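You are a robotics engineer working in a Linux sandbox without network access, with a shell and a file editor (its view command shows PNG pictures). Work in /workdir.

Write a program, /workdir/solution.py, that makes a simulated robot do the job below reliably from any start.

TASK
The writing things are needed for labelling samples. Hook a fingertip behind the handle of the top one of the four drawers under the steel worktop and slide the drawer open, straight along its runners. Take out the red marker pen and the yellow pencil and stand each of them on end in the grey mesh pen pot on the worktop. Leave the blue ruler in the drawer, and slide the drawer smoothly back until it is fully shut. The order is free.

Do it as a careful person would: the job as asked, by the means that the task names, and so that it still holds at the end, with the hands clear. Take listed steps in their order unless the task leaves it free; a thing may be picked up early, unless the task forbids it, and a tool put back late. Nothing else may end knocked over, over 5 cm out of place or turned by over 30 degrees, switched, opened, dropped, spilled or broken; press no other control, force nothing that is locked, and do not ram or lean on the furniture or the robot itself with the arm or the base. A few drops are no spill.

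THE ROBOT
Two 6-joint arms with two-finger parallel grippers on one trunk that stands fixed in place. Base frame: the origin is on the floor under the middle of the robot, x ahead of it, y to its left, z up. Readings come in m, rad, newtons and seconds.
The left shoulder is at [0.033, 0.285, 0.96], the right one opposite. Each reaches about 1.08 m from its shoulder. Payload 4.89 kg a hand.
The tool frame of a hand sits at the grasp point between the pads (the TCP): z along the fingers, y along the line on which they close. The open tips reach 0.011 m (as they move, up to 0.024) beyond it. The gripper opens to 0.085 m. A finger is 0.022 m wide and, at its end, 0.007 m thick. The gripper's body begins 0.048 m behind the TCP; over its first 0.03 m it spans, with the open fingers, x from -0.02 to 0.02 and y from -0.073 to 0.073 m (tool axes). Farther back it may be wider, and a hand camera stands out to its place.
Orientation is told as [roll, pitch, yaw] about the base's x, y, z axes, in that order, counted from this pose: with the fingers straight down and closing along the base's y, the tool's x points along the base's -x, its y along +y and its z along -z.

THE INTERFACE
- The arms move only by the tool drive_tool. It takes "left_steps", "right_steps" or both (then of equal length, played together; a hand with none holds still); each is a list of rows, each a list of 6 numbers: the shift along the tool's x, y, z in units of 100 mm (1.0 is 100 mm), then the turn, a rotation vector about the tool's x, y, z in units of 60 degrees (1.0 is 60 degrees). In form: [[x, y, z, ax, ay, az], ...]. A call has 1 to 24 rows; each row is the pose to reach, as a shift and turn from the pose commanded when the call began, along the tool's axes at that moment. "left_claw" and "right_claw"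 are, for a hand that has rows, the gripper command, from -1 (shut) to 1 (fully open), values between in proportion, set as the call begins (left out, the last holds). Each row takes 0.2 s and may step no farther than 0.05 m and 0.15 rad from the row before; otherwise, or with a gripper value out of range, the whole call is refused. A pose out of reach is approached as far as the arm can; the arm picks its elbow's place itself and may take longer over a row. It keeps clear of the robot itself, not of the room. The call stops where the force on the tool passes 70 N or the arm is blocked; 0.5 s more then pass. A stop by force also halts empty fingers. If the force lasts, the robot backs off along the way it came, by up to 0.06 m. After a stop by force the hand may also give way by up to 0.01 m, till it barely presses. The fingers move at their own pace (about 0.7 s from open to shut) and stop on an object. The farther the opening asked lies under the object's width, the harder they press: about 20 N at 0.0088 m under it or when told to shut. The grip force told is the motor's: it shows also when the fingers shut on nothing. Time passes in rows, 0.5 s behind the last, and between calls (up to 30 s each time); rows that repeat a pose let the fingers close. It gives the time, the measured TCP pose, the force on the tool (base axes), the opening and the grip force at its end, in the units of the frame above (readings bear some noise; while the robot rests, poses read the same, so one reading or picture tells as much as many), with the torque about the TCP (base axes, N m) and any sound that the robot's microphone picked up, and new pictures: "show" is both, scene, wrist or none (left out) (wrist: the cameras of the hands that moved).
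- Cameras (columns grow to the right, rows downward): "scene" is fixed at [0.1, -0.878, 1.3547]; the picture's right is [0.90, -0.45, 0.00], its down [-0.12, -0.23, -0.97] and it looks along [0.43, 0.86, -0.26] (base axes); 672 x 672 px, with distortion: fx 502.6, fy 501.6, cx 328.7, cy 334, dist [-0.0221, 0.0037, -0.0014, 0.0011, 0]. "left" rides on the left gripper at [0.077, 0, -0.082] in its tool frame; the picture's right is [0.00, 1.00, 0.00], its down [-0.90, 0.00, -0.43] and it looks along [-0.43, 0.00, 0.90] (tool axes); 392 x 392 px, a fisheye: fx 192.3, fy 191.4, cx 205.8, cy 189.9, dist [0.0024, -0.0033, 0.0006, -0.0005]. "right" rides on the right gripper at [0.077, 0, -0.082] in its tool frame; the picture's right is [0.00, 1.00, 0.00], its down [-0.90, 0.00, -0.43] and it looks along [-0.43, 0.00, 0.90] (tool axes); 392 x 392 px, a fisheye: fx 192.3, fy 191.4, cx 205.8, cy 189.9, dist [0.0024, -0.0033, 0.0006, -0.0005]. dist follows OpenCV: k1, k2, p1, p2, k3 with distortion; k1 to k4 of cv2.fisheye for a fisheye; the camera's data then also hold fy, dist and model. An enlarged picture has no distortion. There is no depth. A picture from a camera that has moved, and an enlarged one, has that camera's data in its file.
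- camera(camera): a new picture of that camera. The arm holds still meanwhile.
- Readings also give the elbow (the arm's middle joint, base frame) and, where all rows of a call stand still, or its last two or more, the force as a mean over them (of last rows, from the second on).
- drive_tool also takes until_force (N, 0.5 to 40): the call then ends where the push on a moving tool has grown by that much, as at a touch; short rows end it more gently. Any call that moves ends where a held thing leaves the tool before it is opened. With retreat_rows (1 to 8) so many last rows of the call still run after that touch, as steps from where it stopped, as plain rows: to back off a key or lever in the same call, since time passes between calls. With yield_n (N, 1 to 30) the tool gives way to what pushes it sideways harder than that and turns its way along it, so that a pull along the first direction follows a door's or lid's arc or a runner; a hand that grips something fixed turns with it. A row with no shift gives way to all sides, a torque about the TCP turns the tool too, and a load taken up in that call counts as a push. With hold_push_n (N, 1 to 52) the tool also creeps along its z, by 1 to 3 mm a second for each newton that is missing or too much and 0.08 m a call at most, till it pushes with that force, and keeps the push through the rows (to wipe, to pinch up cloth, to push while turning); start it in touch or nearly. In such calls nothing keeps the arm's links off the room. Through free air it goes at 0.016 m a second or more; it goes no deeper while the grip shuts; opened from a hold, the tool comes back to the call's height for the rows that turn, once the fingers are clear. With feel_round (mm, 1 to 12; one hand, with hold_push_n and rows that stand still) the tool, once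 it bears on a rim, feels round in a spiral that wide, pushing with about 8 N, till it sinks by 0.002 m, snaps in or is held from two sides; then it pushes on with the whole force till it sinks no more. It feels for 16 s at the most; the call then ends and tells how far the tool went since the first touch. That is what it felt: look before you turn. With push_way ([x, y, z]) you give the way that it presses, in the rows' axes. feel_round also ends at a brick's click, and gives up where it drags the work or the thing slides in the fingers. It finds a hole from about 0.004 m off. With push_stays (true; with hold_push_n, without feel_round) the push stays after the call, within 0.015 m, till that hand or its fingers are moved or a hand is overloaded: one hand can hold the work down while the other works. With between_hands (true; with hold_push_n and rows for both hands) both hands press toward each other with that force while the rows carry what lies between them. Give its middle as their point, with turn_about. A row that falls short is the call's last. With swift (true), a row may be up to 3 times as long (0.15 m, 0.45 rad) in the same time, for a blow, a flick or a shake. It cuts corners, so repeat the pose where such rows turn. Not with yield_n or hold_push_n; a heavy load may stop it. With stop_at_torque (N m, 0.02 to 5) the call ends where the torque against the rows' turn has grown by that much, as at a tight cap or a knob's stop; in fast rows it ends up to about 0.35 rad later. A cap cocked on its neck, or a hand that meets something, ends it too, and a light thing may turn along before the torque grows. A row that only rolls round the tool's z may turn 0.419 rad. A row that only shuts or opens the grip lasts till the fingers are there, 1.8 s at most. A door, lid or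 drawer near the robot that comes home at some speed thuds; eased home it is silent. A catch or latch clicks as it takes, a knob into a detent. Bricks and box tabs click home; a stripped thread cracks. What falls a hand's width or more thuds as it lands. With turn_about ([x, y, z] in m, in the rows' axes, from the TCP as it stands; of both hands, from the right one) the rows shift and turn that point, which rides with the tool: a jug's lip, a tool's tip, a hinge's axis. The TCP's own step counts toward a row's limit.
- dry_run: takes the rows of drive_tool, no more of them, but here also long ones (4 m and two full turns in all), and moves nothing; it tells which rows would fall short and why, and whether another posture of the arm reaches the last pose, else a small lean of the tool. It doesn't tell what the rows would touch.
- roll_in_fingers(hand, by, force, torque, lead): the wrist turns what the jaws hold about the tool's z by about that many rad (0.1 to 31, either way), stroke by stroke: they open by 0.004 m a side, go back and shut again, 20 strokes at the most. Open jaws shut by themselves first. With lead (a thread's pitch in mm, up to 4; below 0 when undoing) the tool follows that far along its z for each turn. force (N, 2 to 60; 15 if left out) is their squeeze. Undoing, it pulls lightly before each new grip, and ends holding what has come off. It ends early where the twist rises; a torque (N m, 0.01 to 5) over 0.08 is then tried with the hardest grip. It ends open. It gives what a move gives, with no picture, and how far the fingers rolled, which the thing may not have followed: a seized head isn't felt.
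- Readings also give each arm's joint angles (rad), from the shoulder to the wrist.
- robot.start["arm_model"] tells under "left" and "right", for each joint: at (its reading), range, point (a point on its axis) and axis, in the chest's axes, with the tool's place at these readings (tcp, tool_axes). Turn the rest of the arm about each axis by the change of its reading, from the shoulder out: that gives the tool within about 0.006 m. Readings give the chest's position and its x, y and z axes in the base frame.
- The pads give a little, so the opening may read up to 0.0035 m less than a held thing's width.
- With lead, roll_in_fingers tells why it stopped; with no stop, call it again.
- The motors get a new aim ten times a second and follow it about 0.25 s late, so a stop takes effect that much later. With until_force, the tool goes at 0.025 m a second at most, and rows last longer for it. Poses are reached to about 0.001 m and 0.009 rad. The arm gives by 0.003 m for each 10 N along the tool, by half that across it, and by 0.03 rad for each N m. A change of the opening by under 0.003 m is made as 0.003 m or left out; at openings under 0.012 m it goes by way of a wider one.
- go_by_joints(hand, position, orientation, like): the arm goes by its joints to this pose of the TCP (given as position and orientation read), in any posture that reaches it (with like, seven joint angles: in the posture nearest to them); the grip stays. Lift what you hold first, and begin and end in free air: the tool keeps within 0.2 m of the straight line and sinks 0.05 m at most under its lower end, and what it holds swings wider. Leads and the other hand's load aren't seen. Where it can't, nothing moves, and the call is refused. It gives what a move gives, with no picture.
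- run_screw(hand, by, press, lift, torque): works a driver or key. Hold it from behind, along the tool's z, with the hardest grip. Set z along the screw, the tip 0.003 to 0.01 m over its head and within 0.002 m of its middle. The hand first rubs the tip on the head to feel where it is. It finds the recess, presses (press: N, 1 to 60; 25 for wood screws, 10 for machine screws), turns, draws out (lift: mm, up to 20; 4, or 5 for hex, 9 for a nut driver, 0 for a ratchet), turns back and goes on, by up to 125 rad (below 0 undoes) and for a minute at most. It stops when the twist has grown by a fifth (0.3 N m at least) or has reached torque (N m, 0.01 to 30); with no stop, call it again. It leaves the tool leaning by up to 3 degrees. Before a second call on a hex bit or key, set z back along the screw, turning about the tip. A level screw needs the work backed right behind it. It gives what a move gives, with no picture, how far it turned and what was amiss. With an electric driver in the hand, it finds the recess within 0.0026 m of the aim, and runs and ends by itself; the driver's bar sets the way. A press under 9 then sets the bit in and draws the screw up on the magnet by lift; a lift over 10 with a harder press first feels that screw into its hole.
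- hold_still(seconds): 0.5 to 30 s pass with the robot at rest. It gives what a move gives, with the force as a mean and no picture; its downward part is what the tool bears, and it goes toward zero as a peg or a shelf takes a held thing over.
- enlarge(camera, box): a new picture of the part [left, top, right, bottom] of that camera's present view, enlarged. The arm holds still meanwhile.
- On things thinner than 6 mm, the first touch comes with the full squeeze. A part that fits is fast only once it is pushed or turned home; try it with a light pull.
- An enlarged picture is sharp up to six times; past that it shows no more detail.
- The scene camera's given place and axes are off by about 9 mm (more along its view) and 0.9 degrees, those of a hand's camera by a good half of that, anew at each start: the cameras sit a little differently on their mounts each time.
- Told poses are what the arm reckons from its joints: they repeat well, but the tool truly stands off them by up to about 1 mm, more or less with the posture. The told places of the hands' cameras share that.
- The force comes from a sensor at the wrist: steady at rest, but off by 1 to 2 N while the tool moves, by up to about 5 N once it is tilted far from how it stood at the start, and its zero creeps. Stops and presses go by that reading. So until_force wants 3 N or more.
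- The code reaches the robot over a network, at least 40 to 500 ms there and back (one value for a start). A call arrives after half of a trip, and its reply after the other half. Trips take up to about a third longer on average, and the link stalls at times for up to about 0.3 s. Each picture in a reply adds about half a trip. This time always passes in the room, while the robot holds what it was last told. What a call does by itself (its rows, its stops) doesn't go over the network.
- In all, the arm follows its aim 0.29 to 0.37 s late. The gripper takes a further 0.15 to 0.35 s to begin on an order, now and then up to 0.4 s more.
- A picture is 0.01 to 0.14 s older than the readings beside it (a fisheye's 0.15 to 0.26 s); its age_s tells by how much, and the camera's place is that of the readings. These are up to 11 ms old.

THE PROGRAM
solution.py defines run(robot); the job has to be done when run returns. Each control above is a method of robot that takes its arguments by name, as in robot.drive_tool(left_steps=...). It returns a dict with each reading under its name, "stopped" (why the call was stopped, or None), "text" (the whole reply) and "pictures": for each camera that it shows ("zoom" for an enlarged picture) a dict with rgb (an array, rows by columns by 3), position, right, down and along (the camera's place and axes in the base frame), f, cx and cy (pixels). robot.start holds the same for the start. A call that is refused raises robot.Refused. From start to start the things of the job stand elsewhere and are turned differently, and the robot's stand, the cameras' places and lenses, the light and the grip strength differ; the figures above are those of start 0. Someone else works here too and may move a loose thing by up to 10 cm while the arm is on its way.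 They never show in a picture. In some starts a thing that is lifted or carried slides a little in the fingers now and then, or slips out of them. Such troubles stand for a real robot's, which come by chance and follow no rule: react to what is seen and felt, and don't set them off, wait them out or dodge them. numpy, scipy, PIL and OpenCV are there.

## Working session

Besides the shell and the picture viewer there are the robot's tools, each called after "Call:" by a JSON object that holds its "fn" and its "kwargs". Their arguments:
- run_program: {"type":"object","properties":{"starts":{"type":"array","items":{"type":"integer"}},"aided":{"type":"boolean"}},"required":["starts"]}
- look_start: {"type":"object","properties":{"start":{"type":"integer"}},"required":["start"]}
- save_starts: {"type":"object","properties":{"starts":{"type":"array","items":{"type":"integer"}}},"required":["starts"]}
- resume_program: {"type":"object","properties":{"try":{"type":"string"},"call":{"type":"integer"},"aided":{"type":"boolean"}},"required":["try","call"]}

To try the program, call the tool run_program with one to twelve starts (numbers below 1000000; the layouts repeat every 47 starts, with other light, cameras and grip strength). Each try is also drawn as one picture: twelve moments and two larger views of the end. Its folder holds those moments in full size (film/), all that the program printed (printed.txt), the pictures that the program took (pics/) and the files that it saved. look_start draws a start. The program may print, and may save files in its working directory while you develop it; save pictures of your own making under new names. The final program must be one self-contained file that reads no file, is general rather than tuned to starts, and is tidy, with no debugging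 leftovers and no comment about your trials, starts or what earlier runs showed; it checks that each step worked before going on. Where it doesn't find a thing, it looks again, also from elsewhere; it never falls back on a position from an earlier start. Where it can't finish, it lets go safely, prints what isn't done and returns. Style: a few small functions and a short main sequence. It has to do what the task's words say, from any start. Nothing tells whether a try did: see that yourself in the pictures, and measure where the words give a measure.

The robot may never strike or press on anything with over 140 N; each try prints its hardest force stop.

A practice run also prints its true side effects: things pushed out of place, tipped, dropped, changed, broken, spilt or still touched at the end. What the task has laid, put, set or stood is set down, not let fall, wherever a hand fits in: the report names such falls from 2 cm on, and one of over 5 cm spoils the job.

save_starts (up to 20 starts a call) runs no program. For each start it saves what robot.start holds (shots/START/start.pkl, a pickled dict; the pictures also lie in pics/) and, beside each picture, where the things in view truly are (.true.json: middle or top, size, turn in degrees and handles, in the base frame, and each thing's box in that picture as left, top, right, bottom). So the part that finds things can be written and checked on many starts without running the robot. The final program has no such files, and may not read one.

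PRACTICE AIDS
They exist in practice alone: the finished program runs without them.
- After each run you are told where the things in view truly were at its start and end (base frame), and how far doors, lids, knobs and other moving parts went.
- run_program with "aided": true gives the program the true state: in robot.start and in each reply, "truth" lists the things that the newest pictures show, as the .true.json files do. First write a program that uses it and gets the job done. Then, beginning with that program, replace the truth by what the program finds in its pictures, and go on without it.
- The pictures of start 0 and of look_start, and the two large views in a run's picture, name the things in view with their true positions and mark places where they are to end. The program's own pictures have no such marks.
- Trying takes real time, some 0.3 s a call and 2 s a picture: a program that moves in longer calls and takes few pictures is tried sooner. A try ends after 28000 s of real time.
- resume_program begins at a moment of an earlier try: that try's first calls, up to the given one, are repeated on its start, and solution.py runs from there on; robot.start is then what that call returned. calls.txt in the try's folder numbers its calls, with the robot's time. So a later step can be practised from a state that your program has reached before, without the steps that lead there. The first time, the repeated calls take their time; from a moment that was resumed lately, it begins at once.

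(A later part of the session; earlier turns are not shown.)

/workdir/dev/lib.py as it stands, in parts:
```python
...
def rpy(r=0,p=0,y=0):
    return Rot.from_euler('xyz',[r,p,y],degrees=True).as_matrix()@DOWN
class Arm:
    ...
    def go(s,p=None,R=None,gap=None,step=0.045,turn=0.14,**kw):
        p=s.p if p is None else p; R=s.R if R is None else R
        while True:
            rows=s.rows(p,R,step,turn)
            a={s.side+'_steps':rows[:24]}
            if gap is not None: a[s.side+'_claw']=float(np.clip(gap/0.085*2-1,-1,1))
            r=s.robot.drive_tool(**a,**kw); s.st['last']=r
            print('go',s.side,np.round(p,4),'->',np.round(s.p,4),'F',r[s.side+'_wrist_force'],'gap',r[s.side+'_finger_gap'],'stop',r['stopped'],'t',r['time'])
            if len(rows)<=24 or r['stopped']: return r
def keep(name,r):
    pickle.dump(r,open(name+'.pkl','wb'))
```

Call:
{"fn": "run_program", "kwargs": {"starts": [0], "aided": true}}

```text
start 0: the program ran to its end; ended at 13 s after 12 calls; force stops 0; side effects: none; picture: runs/004_start0/film.png
truly, at the start (base frame, m): top sink unit drawer middle [0.975, 0.164, 0.787], slid to 0.0 (shut 0.0, open 0.475); pen pot middle [1.041, -0.146, 0.959], turned -99.0 degrees
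truly, at the end (base frame, m): top sink unit drawer middle [0.975, 0.164, 0.787], slid to 0.0 (shut 0.0, open 0.475); pen pot middle [1.041, -0.146, 0.959], turned -99.0 degrees; microfibre cloth middle [0.882, 0.248, 0.913], its own corners [[0.768, 0.366, 0.913], [0.763, 0.142, 0.914], [0.989, 0.135, 0.913], [0.994, 0.359, 0.914]], 100% lying open; second sink unit drawer middle [0.975, 0.164, 0.642], slid to 0.0 (shut 0.0, open 0.475)
truly, parts that move: top sink unit drawer slides from 0 (shut) to 475 (open) mm: 0 at the start, 0 to 0 on the way, 0 at the end; second sink unit drawer slides from 0 (shut) to 475 (open) mm: 0 at the start, 0 to 0 on the way, 0 at the end
[{'name': 'top sink unit drawer', 'centre': [0.975, 0.164, 0.787], 'handles': [[0.73, 0.164, 0.805]], 'moves': 'slides', 'axis': [-1.0, 0.0, 0.0], 'now': 0.0, 'shut_open': [0.0, 0.475]}, {'name': 'pen pot', 'centre': [1.041, -0.146, 0.959], 'size': [0.08, 0.08, 0.098], 'yaw': -99.0, 'tilt': 0, 'foot_top_z': [0.91, 1.008]}]
go left [0.62  0.164 1.1  ] -> [0.6199 0.1634 1.1   ] F [0.3, 0.1, 0.7] gap 0.0852 stop None t 2.0
time: 2.0
left_position: [0.6199, 0.1634, 1.1]
left_orientation: [0.002, 0.002, 0.002]
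left_wrist_force: [0.3, 0.1, 0.7]
left_ft_torque: [-0.03, 0.04, 0.0]
left_finger_gap: 0.0852
left_finger_force: 0.0
left_joint angles: [0.209, 0.264, 0.0, 1.381, 1.641, 1.571, 0.211]
left_elbow: [0.1669, 0.3899, 1.37]
right_position: [0.361, -0.1433, 1.3175]
right_orientation: [0.003, 0.0, -0.002]
right_wrist_force: [0.2, 0.0, -0.7]
right_ft_torque: [0.01, 0.02, -0.02]
right_finger_gap: 0.0852
right_finger_force: 0.1
right_joint angles: [0.408, -0.148, 0.0, 1.244, 1.098, 1.569, 0.41]
right_elbow: [-0.001, -0.439, 1.3799]
left joints allow a turn about the tool's z of: [3.142, -2.793]
chest position: [0.0001, -0.0002, 0.96]
chest axes: [[1.0, -0.0001, 0.0], [0.0001, 1.0, 0.0001], [0.0, -0.0001, 1.0]]
dict_keys(['stopped', 'text', 'time', 'left_position', 'left_orientation', 'left_wrist_force', 'left_ft_torque', 'left_finger_gap', 'left_finger_force', 'left_joint angles', 'left_elbow', 'right_position', 'right_orientation', 'right_wrist_force', 'right_ft_torque', 'right_finger_gap', 'right_finger_force', 'right_joint angles', 'right_elbow', "left joints allow a turn about the tool's z of", 'chest position', 'chest axes', 'truth', 'pictures'])
1.55 times; it has an f, cx and cy of its own
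go left [0.66  0.164 0.9  ] -> [0.6599 0.1637 0.9002] F [0.0, 0.1, 0.6] gap 0.0852 stop None t 4.0
go left [0.64  0.164 0.86 ] -> [0.6395 0.1638 0.8602] F [0.3, 0.0, 0.3] gap 0.0852 stop None t 5.5
go left [0.6   0.164 0.95 ] -> [0.6006 0.1644 0.9491] F [-0.1, 0.3, 0.4] gap 0.0852 stop None t 7.2
go left [0.6   0.164 0.95 ] -> [0.6002 0.1644 0.9504] F [-0.3, 0.2, 0.1] gap 0.0852 stop None t 10.3
go left [0.65 0.05 0.86] -> [0.6497 0.0493 0.8604] F [-0.5, -0.4, 0.1] gap 0.0852 stop None t 11.9
```

```bash
cd /workdir; ls -R runs/004_start0; cat runs/004_start0/calls.txt; cat > dev/mont.py <<'EOF'
import sys
from PIL import Image, ImageDraw
def mont(files,out,size=600,cols=3):
    rows=(len(files)+cols-1)//cols
    im=Image.new('RGB',(size*cols,size*rows))
    for j,f in enumerate(files):
        a=Image.open(f).convert('RGB'); s=size/max(a.size); a=a.resize((int(a.size[0]*s),int(a.size[1]*s)),Image.LANCZOS)
        ImageDraw.Draw(a).text((3,3),'/'.join(f.split('/')[-3:]),fill=(0,255,0))
        im.paste(a,((j%cols)*size,(j//cols)*size))
    im.save(out)
if __name__=='__main__':
    mont(sys.argv[4:],sys.argv[1],int(sys.argv[2]),int(sys.argv[3]))
EOF
python3 dev/mont.py /tmp/m.png 600 3 runs/004_start0/pics/*zoom*.png; cat runs/004_start0/pics/*zoom*.json
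```

```text
runs/004_start0:
a1.pkl
a2.pkl
a3.pkl
a4.pkl
a5.pkl
a6.pkl
calls.txt
film
film.png
pics
printed.txt
solution.py

runs/004_start0/film:
00_0s.png
01_0s.png
02_6s.png
03_6s.png
04_6s.png
05_6s.png
06_12s.png
07_12s.png
08_12s.png
09_12s.png
10_13s.png
11_13s.png

runs/004_start0/pics:
000_left.json
000_left.png
000_right.json
000_right.png
000_scene.json
000_scene.png
001_left.json
001_left.png
002_zoom.json
002_zoom.png
003_left.json
003_left.png
004_zoom.json
004_zoom.png
005_left.json
005_left.png
007_zoom.json
007_zoom.png
010_left.json
010_left.png
010_scene.json
010_scene.png
011_zoom.json
011_zoom.png
012_zoom.json
012_zoom.png
013_zoom.json
013_zoom.png
1 2.0 s drive_tool
2 2.1 s enlarge
3 4.0 s drive_tool
4 4.1 s enlarge
5 5.5 s drive_tool
6 5.7 s enlarge
7 7.2 s drive_tool
8 10.3 s drive_tool
9 11.9 s drive_tool
10 12.1 s enlarge
11 12.3 s enlarge
12 12.5 s enlarge
{"position": [0.5431, 0.1638, 1.1819], "right": [-0.0017, 1.0, -0.0003], "down": [0.9027, 0.0017, 0.4302], "along": [0.4302, 0.0004, -0.9027], "f": 297.9, "cx": 210.0, "cy": 171.2, "age_s": 0.208}{"position": [0.5597, 0.1641, 0.9509], "right": [-0.0015, 1.0, -0.0013], "down": [0.6981, 0.002, 0.7161], "along": [0.7161, 0.0002, -0.6981], "f": 91.4, "cx": 195.8, "cy": 195.8, "age_s": 0.215}{"position": [0.5629, 0.1645, 0.9428], "right": [0.0044, 1.0, 0.0004], "down": [0.9032, -0.0041, 0.4291], "along": [0.4291, -0.0015, -0.9032], "f": 91.4, "cx": 195.8, "cy": 195.8, "age_s": 0.21}{"position": [0.6504, -0.0273, 0.9424], "right": [-1.0, -0.0034, 0.0015], "down": [-0.0025, 0.9031, 0.4293], "along": [-0.0027, 0.4293, -0.9031], "f": 91.4, "cx": 195.8, "cy": 195.8, "age_s": 0.207}{"position": [0.1, -0.878, 1.3547], "right": [0.8955, -0.445, 0.0], "down": [-0.1164, -0.2341, -0.9652], "along": [0.4296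, 0.8644, -0.2615], "f": 2095.5, "cx": 121.4, "cy": -25.1, "age_s": 0.046}{"position": [0.1, -0.878, 1.3547], "right": [0.8955, -0.445, 0.0], "down": [-0.1164, -0.2341, -0.9652], "along": [0.4296, 0.8644, -0.2615], "f": 2974.1, "cx": -1045.1, "cy": 24.1, "age_s": 0.05}
```

View /tmp/m.png

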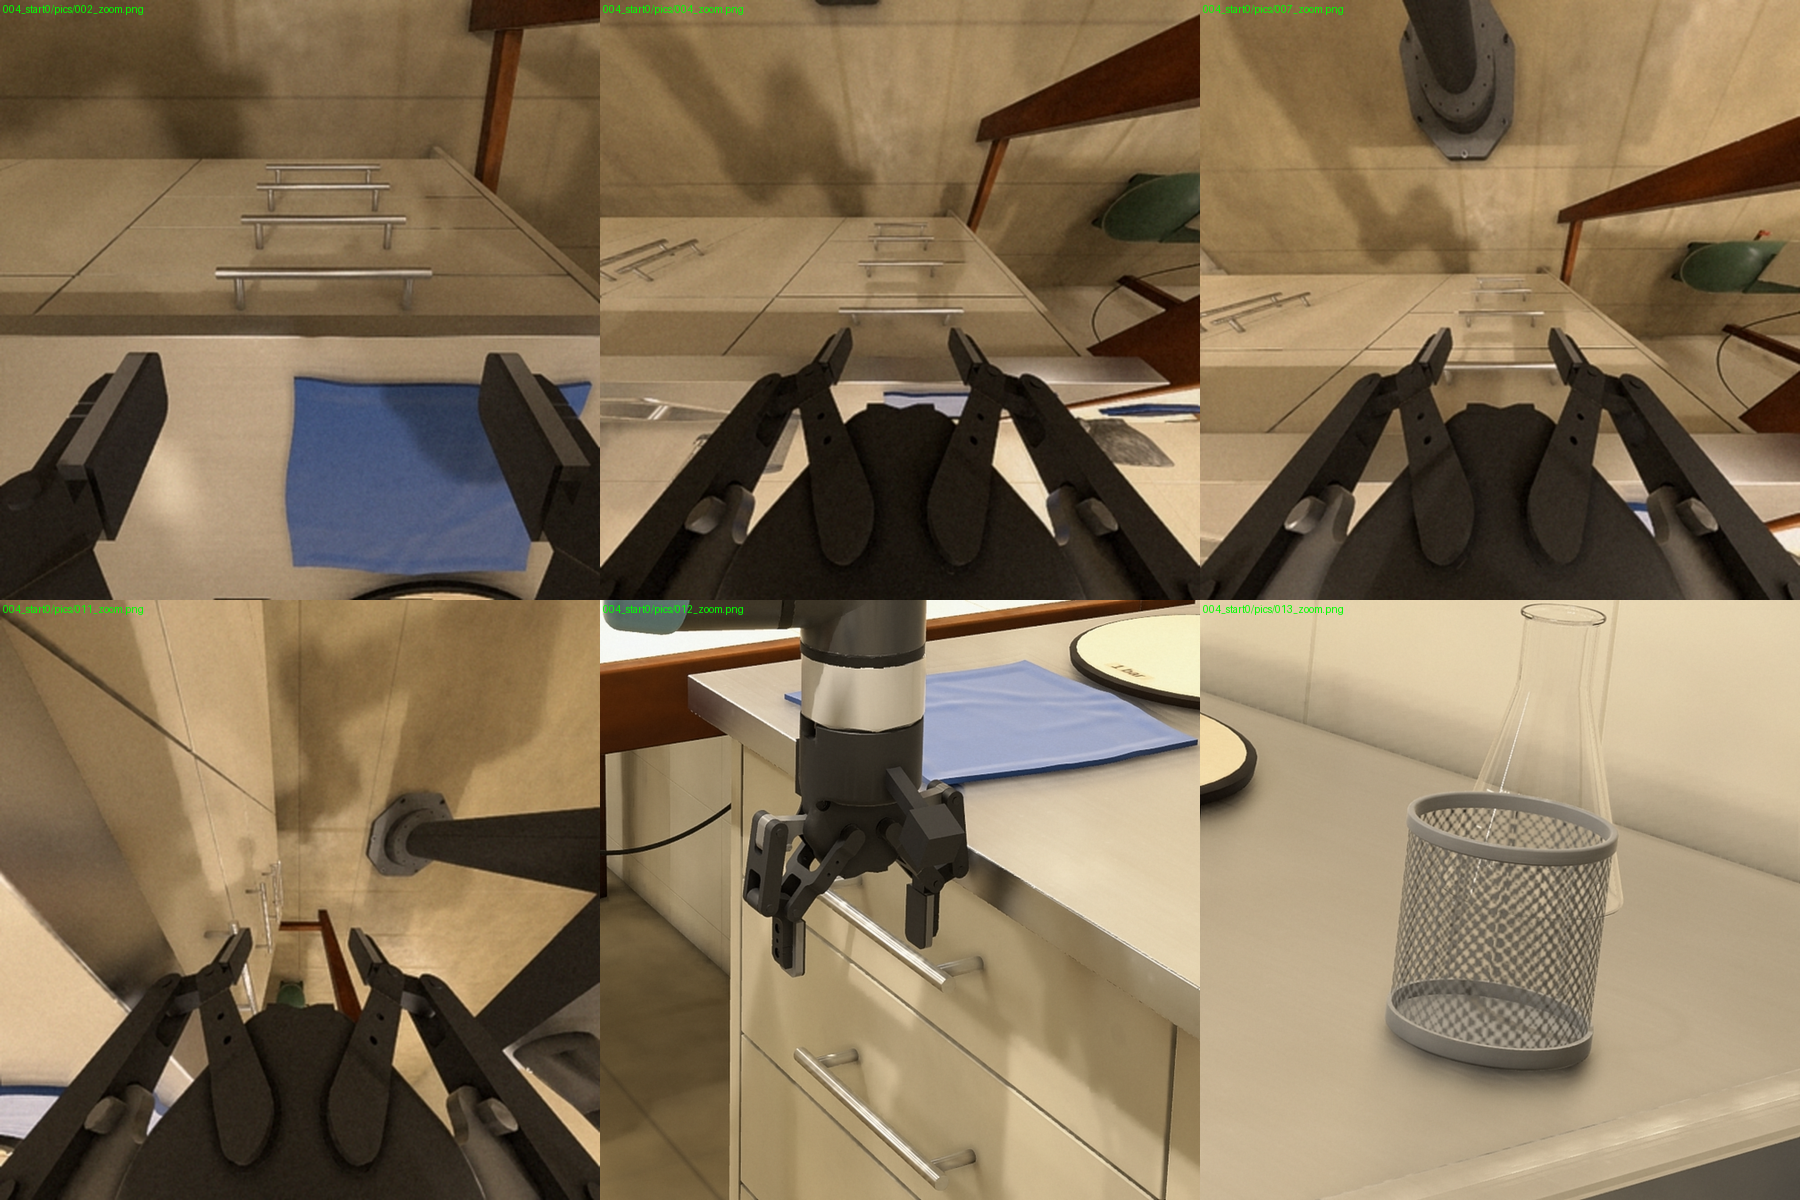

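```bash
cd /workdir; cat > dev/e2.py <<'EOF'
def frame(z,x):
    z=np.asarray(z,float);z/=np.linalg.norm(z);x=np.asarray(x,float);x=x-z*(x@z);x/=np.linalg.norm(x)
    return np.c_[x,np.cross(z,x),z]
UP=np.array([0,0,1.0])
def run(robot):
    st={'last':robot.start}
    L=Arm(robot,'left',st);Rr=Arm(robot,'right',st)
    T={t['name']:t for t in robot.start['truth']}
    d=T['top sink unit drawer'];h=np.array(d['handles'][0]);u=-np.array(d['axis']);u/=np.linalg.norm(u);v=np.cross(UP,u)
    A=L if h[1]>-0.05 else Rr
    def pose(th,out,depth,off=0.009):
        th=np.radians(th);z=u*np.sin(th)-UP*np.cos(th);n=u*np.cos(th)+UP*np.sin(th)
        return h-u*out+n*(off-0.0425)+z*(depth-0.011),frame(z,v if A is L else -v)
    p,R=pose(45,0,-0.10);A.go(p+UP*0.1,R);A.go(p,R,show='both')
    p,R=pose(45,0,-0.01);A.go(p,R,show='both')
    p,R=pose(45,0,0.016);r=A.go(p,R,until_force=6,show='both');print(r['text'])
    robot.enlarge(camera=A.side,box=[100,130,320,350])
    for o in (0.01,0.02,0.04,0.07):
        p,R=pose(45,o,0.016);r=A.go(p,R,step=0.005);print(r['truth'])
    robot.enlarge(camera=A.side,box=[100,130,320,350])
    for th in (35,25,15,5):
        p,R=pose(th,0.07+(45-th)*0.001,0.016);r=A.go(p,R)
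    p,R=pose(5,0.30,0.016);r=A.go(p,R,step=0.015,show='both');print(r['text']);print(r['truth'])
    p,R=pose(5,0.30,0.016,0.013);A.go(p,R)
    p,R=pose(5,0.30,-0.15,0.013);A.go(p,R)
    r=A.go(h-u*0.17+UP*0.22,frame(-UP,-u),show='both');print(r['truth']);keep('a1',r)
    r=robot.enlarge(camera=A.side,box=[90,70,330,310]);keep('a2',r)
EOF
cat dev/lib.py dev/e2.py > solution.py
```

```text
(no output)
```

Call:
{"fn": "run_program", "kwargs": {"starts": [0], "aided": true}}

```text
start 0: the program ran to its end; ended at 29 s after 19 calls; force stops 0; side effects: none; picture: runs/005_start0/film.png
truly, at the start (base frame, m): top sink unit drawer middle [0.975, 0.164, 0.787], slid to 0.0 (shut 0.0, open 0.475); pen pot middle [1.041, -0.146, 0.959], turned -99.0 degrees
truly, at the end (base frame, m): top sink unit drawer middle [0.677, 0.164, 0.787], slid to 0.2976 (shut 0.0, open 0.475); marker pen middle [0.619, 0.049, 0.777], turned 92.0 degrees; pen pot middle [1.041, -0.146, 0.959], turned -99.0 degrees; pencil middle [0.842, 0.045, 0.771], turned 58.0 degrees; microfibre cloth middle [0.882, 0.248, 0.913], its own corners [[0.768, 0.366, 0.913], [0.763, 0.142, 0.914], [0.989, 0.135, 0.913], [0.994, 0.359, 0.914]], 100% lying open
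truly, parts that move: top sink unit drawer slides from 0 (shut) to 475 (open) mm: 0 at the start, 0 to 297.6 on the way, 297.6 at the end; second sink unit drawer slides from 0 (shut) to 475 (open) mm: 0 at the start, 0 to 0 on the way, 0 at the end; third sink unit drawer slides from 0 (shut) to 475 (open) mm: 0 at the start, 0 to 0 on the way, 0 at the end
rque: [0.08, 0.15, 0.05]
left_finger_gap: 0.0852
left_finger_force: 0.6
left_joint angles: [0.347, 0.229, 0.0, 2.414, 2.724, 1.602, -1.223]
left_elbow: [0.148, 0.3811, 1.3741]
right_position: [0.3611, -0.1431, 1.3175]
right_orientation: [0.003, 0.0, -0.002]
right_wrist_force: [-0.2, -0.3, 0.5]
right_ft_torque: [0.03, -0.03, -0.02]
right_finger_gap: 0.0852
right_finger_force: 0.1
right_joint angles: [0.408, -0.148, 0.0, 1.244, 1.098, 1.567, 0.41]
right_elbow: [0.0001, -0.439, 1.3801]
left joints allow a turn about the tool's z of: [1.745, -4.189]
chest position: [0.0001, -0.0001, 0.96]
chest axes: [[1.0, 0.0, -0.0002], [0.0, 1.0, 0.0], [0.0002, 0.0, 1.0]]
[{'name': 'top sink unit drawer', 'centre': [0.677, 0.164, 0.787], 'handles': [[0.432, 0.164, 0.805]], 'moves': 'slides', 'axis': [-1.0, 0.0, 0.0], 'now': 0.2975, 'shut_open': [0.0, 0.475]}, {'name': 'marker pen', 'centre': [0.619, 0.049, 0.777], 'size': [0.135, 0.02, 0.018], 'yaw': 92.0, 'tilt': 0, 'foot_top_z': [0.767, 0.786]}, {'name': 'pen pot', 'centre': [1.041, -0.146, 0.959], 'size': [0.08, 0.08, 0.098], 'yaw': -99.0, 'tilt': 0, 'foot_top_z': [0.91, 1.008]}, {'name': 'pencil', 'centre': [0.842, 0.045, 0.771], 'size': [0.172, 0.008, 0.008], 'yaw': 58.0, 'tilt': 0, 'foot_top_z': [0.767, 0.775]}]
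go left [0.401  0.164  0.7974] -> [0.4002 0.1643 0.7971] F [-0.3, -0.5, 0.4] gap 0.0852 stop None t 24.4
go left [0.3866 0.164  0.9628] -> [0.386  0.1649 0.9621] F [0.3, -0.2, 0.3] gap 0.0852 stop None t 26.0
go left [0.56  0.164 1.025] -> [0.5603 0.1652 1.0254] F [-0.4, 0.0, 0.3] gap 0.0852 stop None t 29.1
[{'name': 'top sink unit drawer', 'centre': [0.677, 0.164, 0.787], 'handles': [[0.432, 0.164, 0.805]], 'moves': 'slides', 'axis': [-1.0, 0.0, 0.0], 'now': 0.2976, 'shut_open': [0.0, 0.475]}, {'name': 'marker pen', 'centre': [0.619, 0.049, 0.777], 'size': [0.135, 0.02, 0.018], 'yaw': 92.0, 'tilt': 0, 'foot_top_z': [0.767, 0.786]}, {'name': 'pen pot', 'centre': [1.041, -0.146, 0.959], 'size': [0.08, 0.08, 0.098], 'yaw': -99.0, 'tilt': 0, 'foot_top_z': [0.91, 1.008]}, {'name': 'pencil', 'centre': [0.842, 0.045, 0.771], 'size': [0.172, 0.008, 0.008], 'yaw': 58.0, 'tilt': 0, 'foot_top_z': [0.767, 0.775]}, {'name': 'microfibre cloth', 'centre': [0.882, 0.248, 0.913], 'corners': [[0.994, 0.359, 0.914], [0.768, 0.366, 0.913], [0.763, 0.142, 0.914], [0.989, 0.135, 0.913]], 'top_z': 0.914, 'own_corners': [[0.768, 0.366, 0.913], [0.763, 0.142, 0.914], [0.989, 0.135, 0.913], [0.994, 0.359, 0.914]], 'lies_open': 1.0}]
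```

```bash
cd /workdir; grep '^go' runs/005_start0/printed.txt; ls runs/005_start0/pics/*png; python3 dev/mont.py /tmp/m.png 520 3 runs/005_start0/pics/*zoom*.png $(ls runs/005_start0/pics/*scene*.png | tail -3)
```

```text
go left [0.6278 0.164  0.9598] -> [0.6274 0.164  0.9601] F [0.5, -0.4, 0.9] gap 0.0852 stop None t 3.4
go left [0.6278 0.164  0.8598] -> [0.6278 0.164  0.8591] F [1.1, -0.2, 0.5] gap 0.0852 stop None t 4.7
go left [0.6915 0.164  0.7962] -> [0.6913 0.163  0.7959] F [0.3, -0.2, 1.2] gap 0.0852 stop None t 6.2
go left [0.7098 0.164  0.7778] -> [0.7102 0.1642 0.7781] F [0.6, -0.3, 0.6] gap 0.0852 stop None t 8.2
go left [0.6998 0.164  0.7778] -> [0.703  0.1643 0.7796] F [10.3, 0.1, 3.8] gap 0.0852 stop None t 9.8
go left [0.6898 0.164  0.7778] -> [0.6896 0.1641 0.7796] F [9.8, 2.1, 6.7] gap 0.0857 stop None t 11.2
go left [0.6698 0.164  0.7778] -> [0.6689 0.1644 0.7792] F [6.8, 2.9, 10.4] gap 0.0857 stop None t 12.8
go left [0.6398 0.164  0.7778] -> [0.6402 0.164  0.7794] F [7.1, 2.8, 13.8] gap 0.0857 stop None t 14.8
go left [0.6254 0.164  0.7817] -> [0.6249 0.1632 0.7807] F [6.5, 0.2, 10.3] gap 0.0857 stop None t 16.3
go left [0.6118 0.164  0.7863] -> [0.6118 0.1637 0.7847] F [5.9, 0.0, 4.9] gap 0.0857 stop None t 17.5
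go left [0.5989 0.164  0.7915] -> [0.5988 0.164  0.7905] F [4.5, -2.3, 2.5] gap 0.0852 stop None t 18.8
go left [0.5871 0.164  0.7971] -> [0.587  0.1641 0.7966] F [5.1, -0.3, 3.0] gap 0.0857 stop None t 19.9
go left [0.3971 0.164  0.7971] -> [0.3969 0.1635 0.7968] F [5.8, -0.9, 0.2] gap 0.0852 stop None t 23.3
go left [0.401  0.164  0.7974] -> [0.4002 0.1643 0.7971] F [-0.3, -0.5, 0.4] gap 0.0852 stop None t 24.4
go left [0.3866 0.164  0.9628] -> [0.386  0.1649 0.9621] F [0.3, -0.2, 0.3] gap 0.0852 stop None t 26.0
go left [0.56  0.164 1.025] -> [0.5603 0.1652 1.0254] F [-0.4, 0.0, 0.3] gap 0.0852 stop None t 29.1
runs/005_start0/pics/000_left.png
runs/005_start0/pics/000_right.png
runs/005_start0/pics/000_scene.png
runs/005_start0/pics/002_left.png
runs/005_start0/pics/002_scene.png
runs/005_start0/pics/003_left.png
runs/005_start0/pics/003_scene.png
runs/005_start0/pics/004_left.png
runs/005_start0/pics/004_scene.png
runs/005_start0/pics/005_zoom.png
runs/005_start0/pics/011_zoom.png
runs/005_start0/pics/017_left.png
runs/005_start0/pics/017_scene.png
runs/005_start0/pics/020_left.png
runs/005_start0/pics/020_scene.png
runs/005_start0/pics/021_zoom.png
```

View /tmp/m.png

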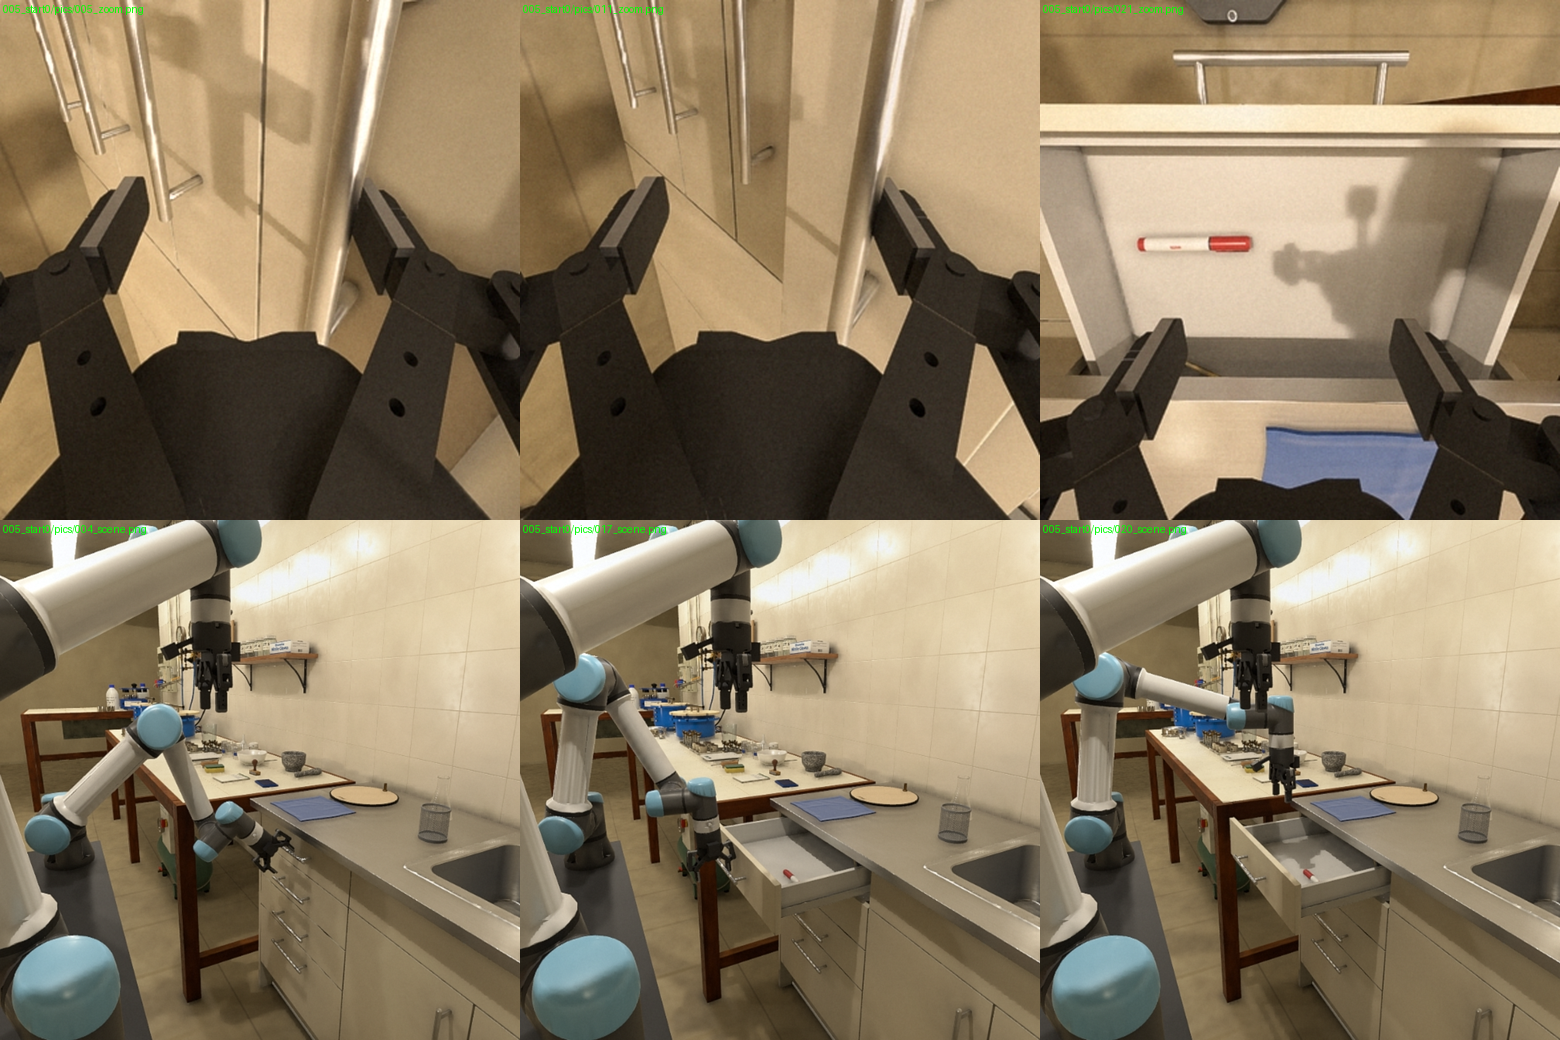

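```bash
cd /workdir; cat > dev/geo.py <<'EOF'
import numpy as np, cv2, pickle, json
from scipy.spatial.transform import Rotation as Rot
UP=np.array([0,0,1.0])
def load(png):
    d=json.load(open(png[:-4]+'.json')); d={k:(np.array(v) if isinstance(v,list) else v) for k,v in d.items()}
    d['rgb']=cv2.imread(png)[:,:,::-1].copy(); return d
def axes(p): return np.c_[p['right'],p['down'],p['along']]
def project(p,X):
    X=np.asarray(X,float); c=(X-p['position'])@axes(p); m=p.get('model'); x,y,z=c[...,0],c[...,1],c[...,2]
    if m=='fisheye':
        r=np.hypot(x,y)+1e-12; t=np.arctan2(r,z); k=p['dist']; t2=t*t
        s=t*(1+t2*(k[0]+t2*(k[1]+t2*(k[2]+t2*k[3]))))/r; a,b=x*s,y*s
    else:
        a,b=x/z,y/z
        if m=='radial':
            k1,k2,p1,p2,k3=p['dist']; r2=a*a+b*b; s=1+r2*(k1+r2*(k2+r2*k3))
            a,b=a*s+2*p1*a*b+p2*(r2+2*a*a), b*s+p1*(r2+2*b*b)+2*p2*a*b
    return np.stack([p['cx']+p['f']*a,p['cy']+p.get('fy',p['f'])*b],-1)
def rays(p,uv):
    uv=np.asarray(uv,float).reshape(-1,1,2); K=np.array([[p['f'],0,p['cx']],[0,p.get('fy',p['f']),p['cy']],[0,0,1]]); m=p.get('model')
    if m=='fisheye': n=cv2.fisheye.undistortPoints(uv,K,np.array(p['dist'],float))
    else: n=cv2.undistortPoints(uv,K,np.array(p['dist'],float) if m else None)
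    d=np.c_[n.reshape(-1,2),np.ones(len(uv))]@axes(p).T
    return d/np.linalg.norm(d,axis=1,keepdims=True)
def onz(p,uv,z):
    d=rays(p,uv); return p['position']+d*((z-p['position'][2])/d[:,2])[:,None]
def ortho(p,z,x0,x1,y0,y1,res):
    xs=np.arange(x1,x0,-res); ys=np.arange(y1,y0,-res)
    X=np.stack(np.broadcast_arrays(xs[:,None],ys[None,:],z),-1); uv=project(p,X).astype(np.float32)
    im=cv2.remap(p['rgb'],uv[...,0],uv[...,1],cv2.INTER_LINEAR); im[((X-p['position'])@p['along'])<0.02]=0
    return im
def start(i):
    s=pickle.load(open(f'/workdir/shots/{i}/start.pkl','rb')); th={}
    for c in ['scene','left','right']:
        for t in json.load(open(f'/workdir/shots/{i}/pics/000_{c}.true.json'))['things']: th.setdefault(t['name'],t)
    return s,th
EOF
python3 -c "
import sys;sys.path.insert(0,'dev')
from geo import *
ims=[]
for i,c in ((0,'left'),(0,'right'),(2,'left'),(2,'right')):
    s,th=start(i);im=ortho(s['pictures'][c],0.7975,-0.2,1.2,-0.9,0.9,0.002)
    for x in np.arange(0,1.2,0.1): cv2.line(im,(0,int((1.2-x)/0.002)),(15,int((1.2-x)/0.002)),(0,255,0));cv2.putText(im,'%.1f'%x,(16,int((1.2-x)/0.002)),0,0.4,(0,255,0))
    for y in np.arange(-.8,.9,0.1): cv2.line(im,(int((.9-y)/0.002),680),(int((.9-y)/0.002),700),(0,255,0));cv2.putText(im,'%.1f'%y,(int((.9-y)/0.002)-10,675),0,0.4,(0,255,0))
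    ims.append(im[:700,:900])
cv2.imwrite('/tmp/m.png',np.vstack([np.hstack(ims[:2]),np.hstack(ims[2:])])[:,:,::-1])
"
```

```text
(no output)
```

View /tmp/m.png

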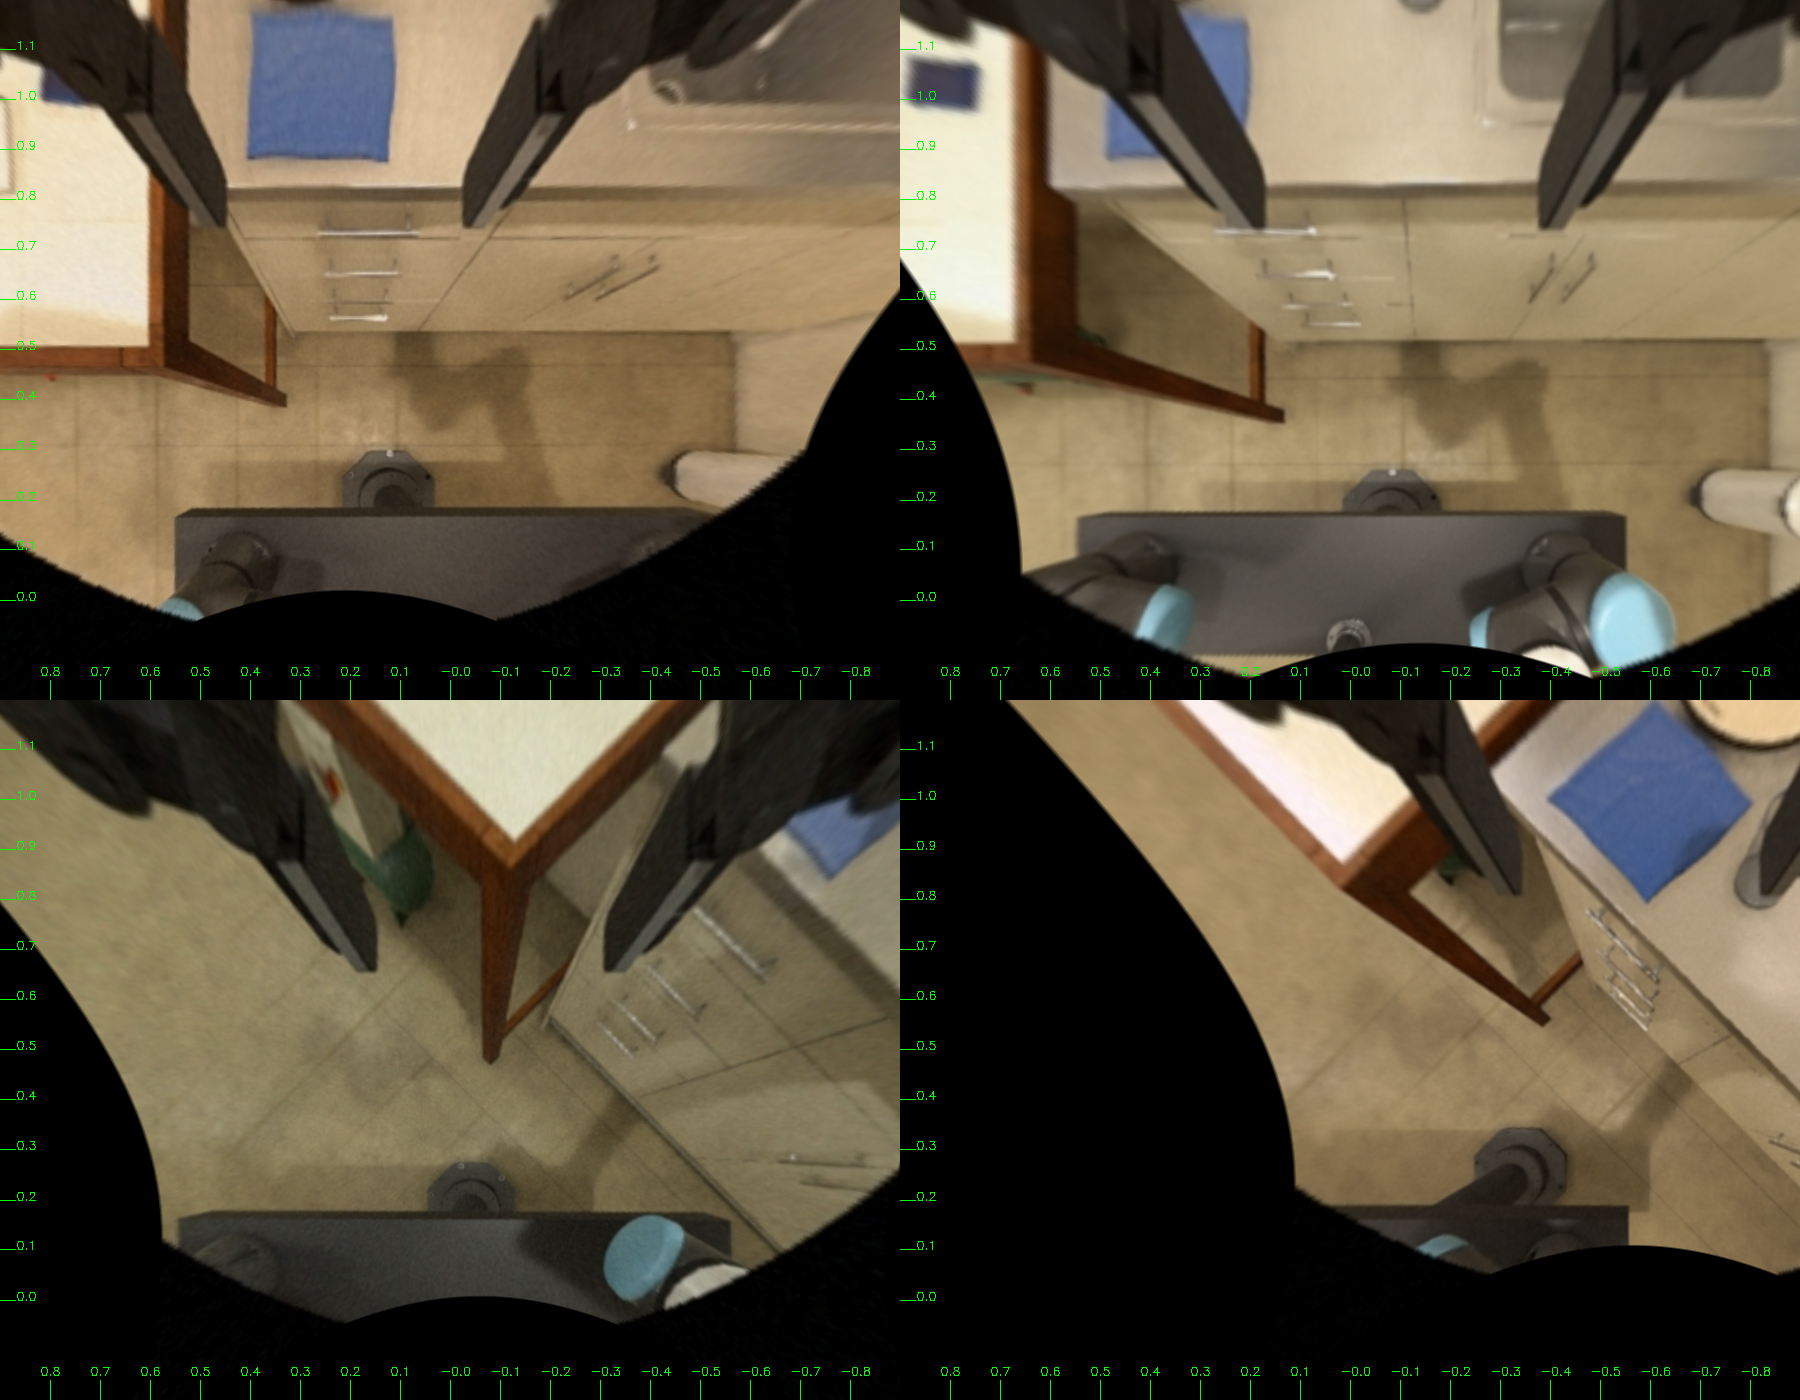

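```bash
cd /workdir; cat > dev/e3.py <<'EOF'
def frame(z,x):
    z=np.asarray(z,float);z/=np.linalg.norm(z);x=np.asarray(x,float);x=x-z*(x@z);x/=np.linalg.norm(x)
    return np.c_[x,np.cross(z,x),z]
UP=np.array([0,0,1.0])
def run(robot):
    st={'last':robot.start}
    L=Arm(robot,'left',st);Rr=Arm(robot,'right',st)
    T={t['name']:t for t in robot.start['truth']}
    d=T['top sink unit drawer'];h=np.array(d['handles'][0]);u=-np.array(d['axis']);u/=np.linalg.norm(u);v=np.cross(UP,u)
    A,B=(L,Rr) if (h-0.2*u)[1]>-0.05 else (Rr,L)
    B.go([0.36,0.55 if B is L else -0.55,1.30],rpy())
    log=[]
    def snap(tag,box=None,cam=None):
        r=robot.enlarge(camera=cam or A.side,box=box) if box else robot.camera(camera=cam or A.side)
        r['tag']=tag;r['side']=A.side;log.append(r);return r
    A.go(h-u*0.12+UP*0.30,frame(-UP,-u));snap('front',[100,80,310,290])
    def pose(th,out,depth,off=0.009):
        th=np.radians(th);z=u*np.sin(th)-UP*np.cos(th);n=u*np.cos(th)+UP*np.sin(th)
        return h-u*out+n*(off-0.0425)+z*(depth-0.011),frame(z,v if A is L else -v)
    p,R=pose(45,0,-0.10);A.go(p,R);snap('prehook')
    p,R=pose(45,0,-0.02);A.go(p,R)
    p,R=pose(45,0,0.016);r=A.go(p,R,until_force=6)
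    p,R=pose(45,0.07,0.016);r=A.go(p,R,step=0.005)
    for th in (25,5):
        p,R=pose(th,0.07+(45-th)*0.001,0.016);r=A.go(p,R)
    o=min(0.46,(h[0]-0.29)/u[0])
    p,R=pose(5,o,0.016);r=A.go(p,R,step=0.015);snap('pulled')
    p,R=pose(5,o,0.016,0.013);A.go(p,R)
    p,R=pose(5,o,-0.20,0.013);A.go(p,R)
    A.go(h-u*(o-0.17)+UP*0.26,frame(-UP,-u));snap('over');r=snap('overz',[80,50,330,300])
    seen={t['name']:t for t in r['truth']}
    A.go(h-u*0.15+UP*0.17,frame(-UP+0.2*u,-u));r=snap('deep');seen.update({t['name']:t for t in r['truth']})
    o=seen['top sink unit drawer']['now']
    for k,t in seen.items():
        if 'size' in t and k!='pen pot':
            c=np.array(t['centre'])-h
            print('ITEM',k,'depth %.3f side %.3f z %.3f'%(c@u+o,c@v,t['centre'][2]),'yaw %.0f'%(t['yaw']-np.degrees(np.arctan2(u[1],u[0]))),t['size'],'open',o,'hx',h[0])
    keep('log',log)
EOF
cat dev/lib.py dev/e3.py | sed "s/^            print('go'/            if r['stopped'] or np.linalg.norm(s.p-p)>0.005 and len(rows)<=24: print('go'/" > solution.py
```

```text
(no output)
```

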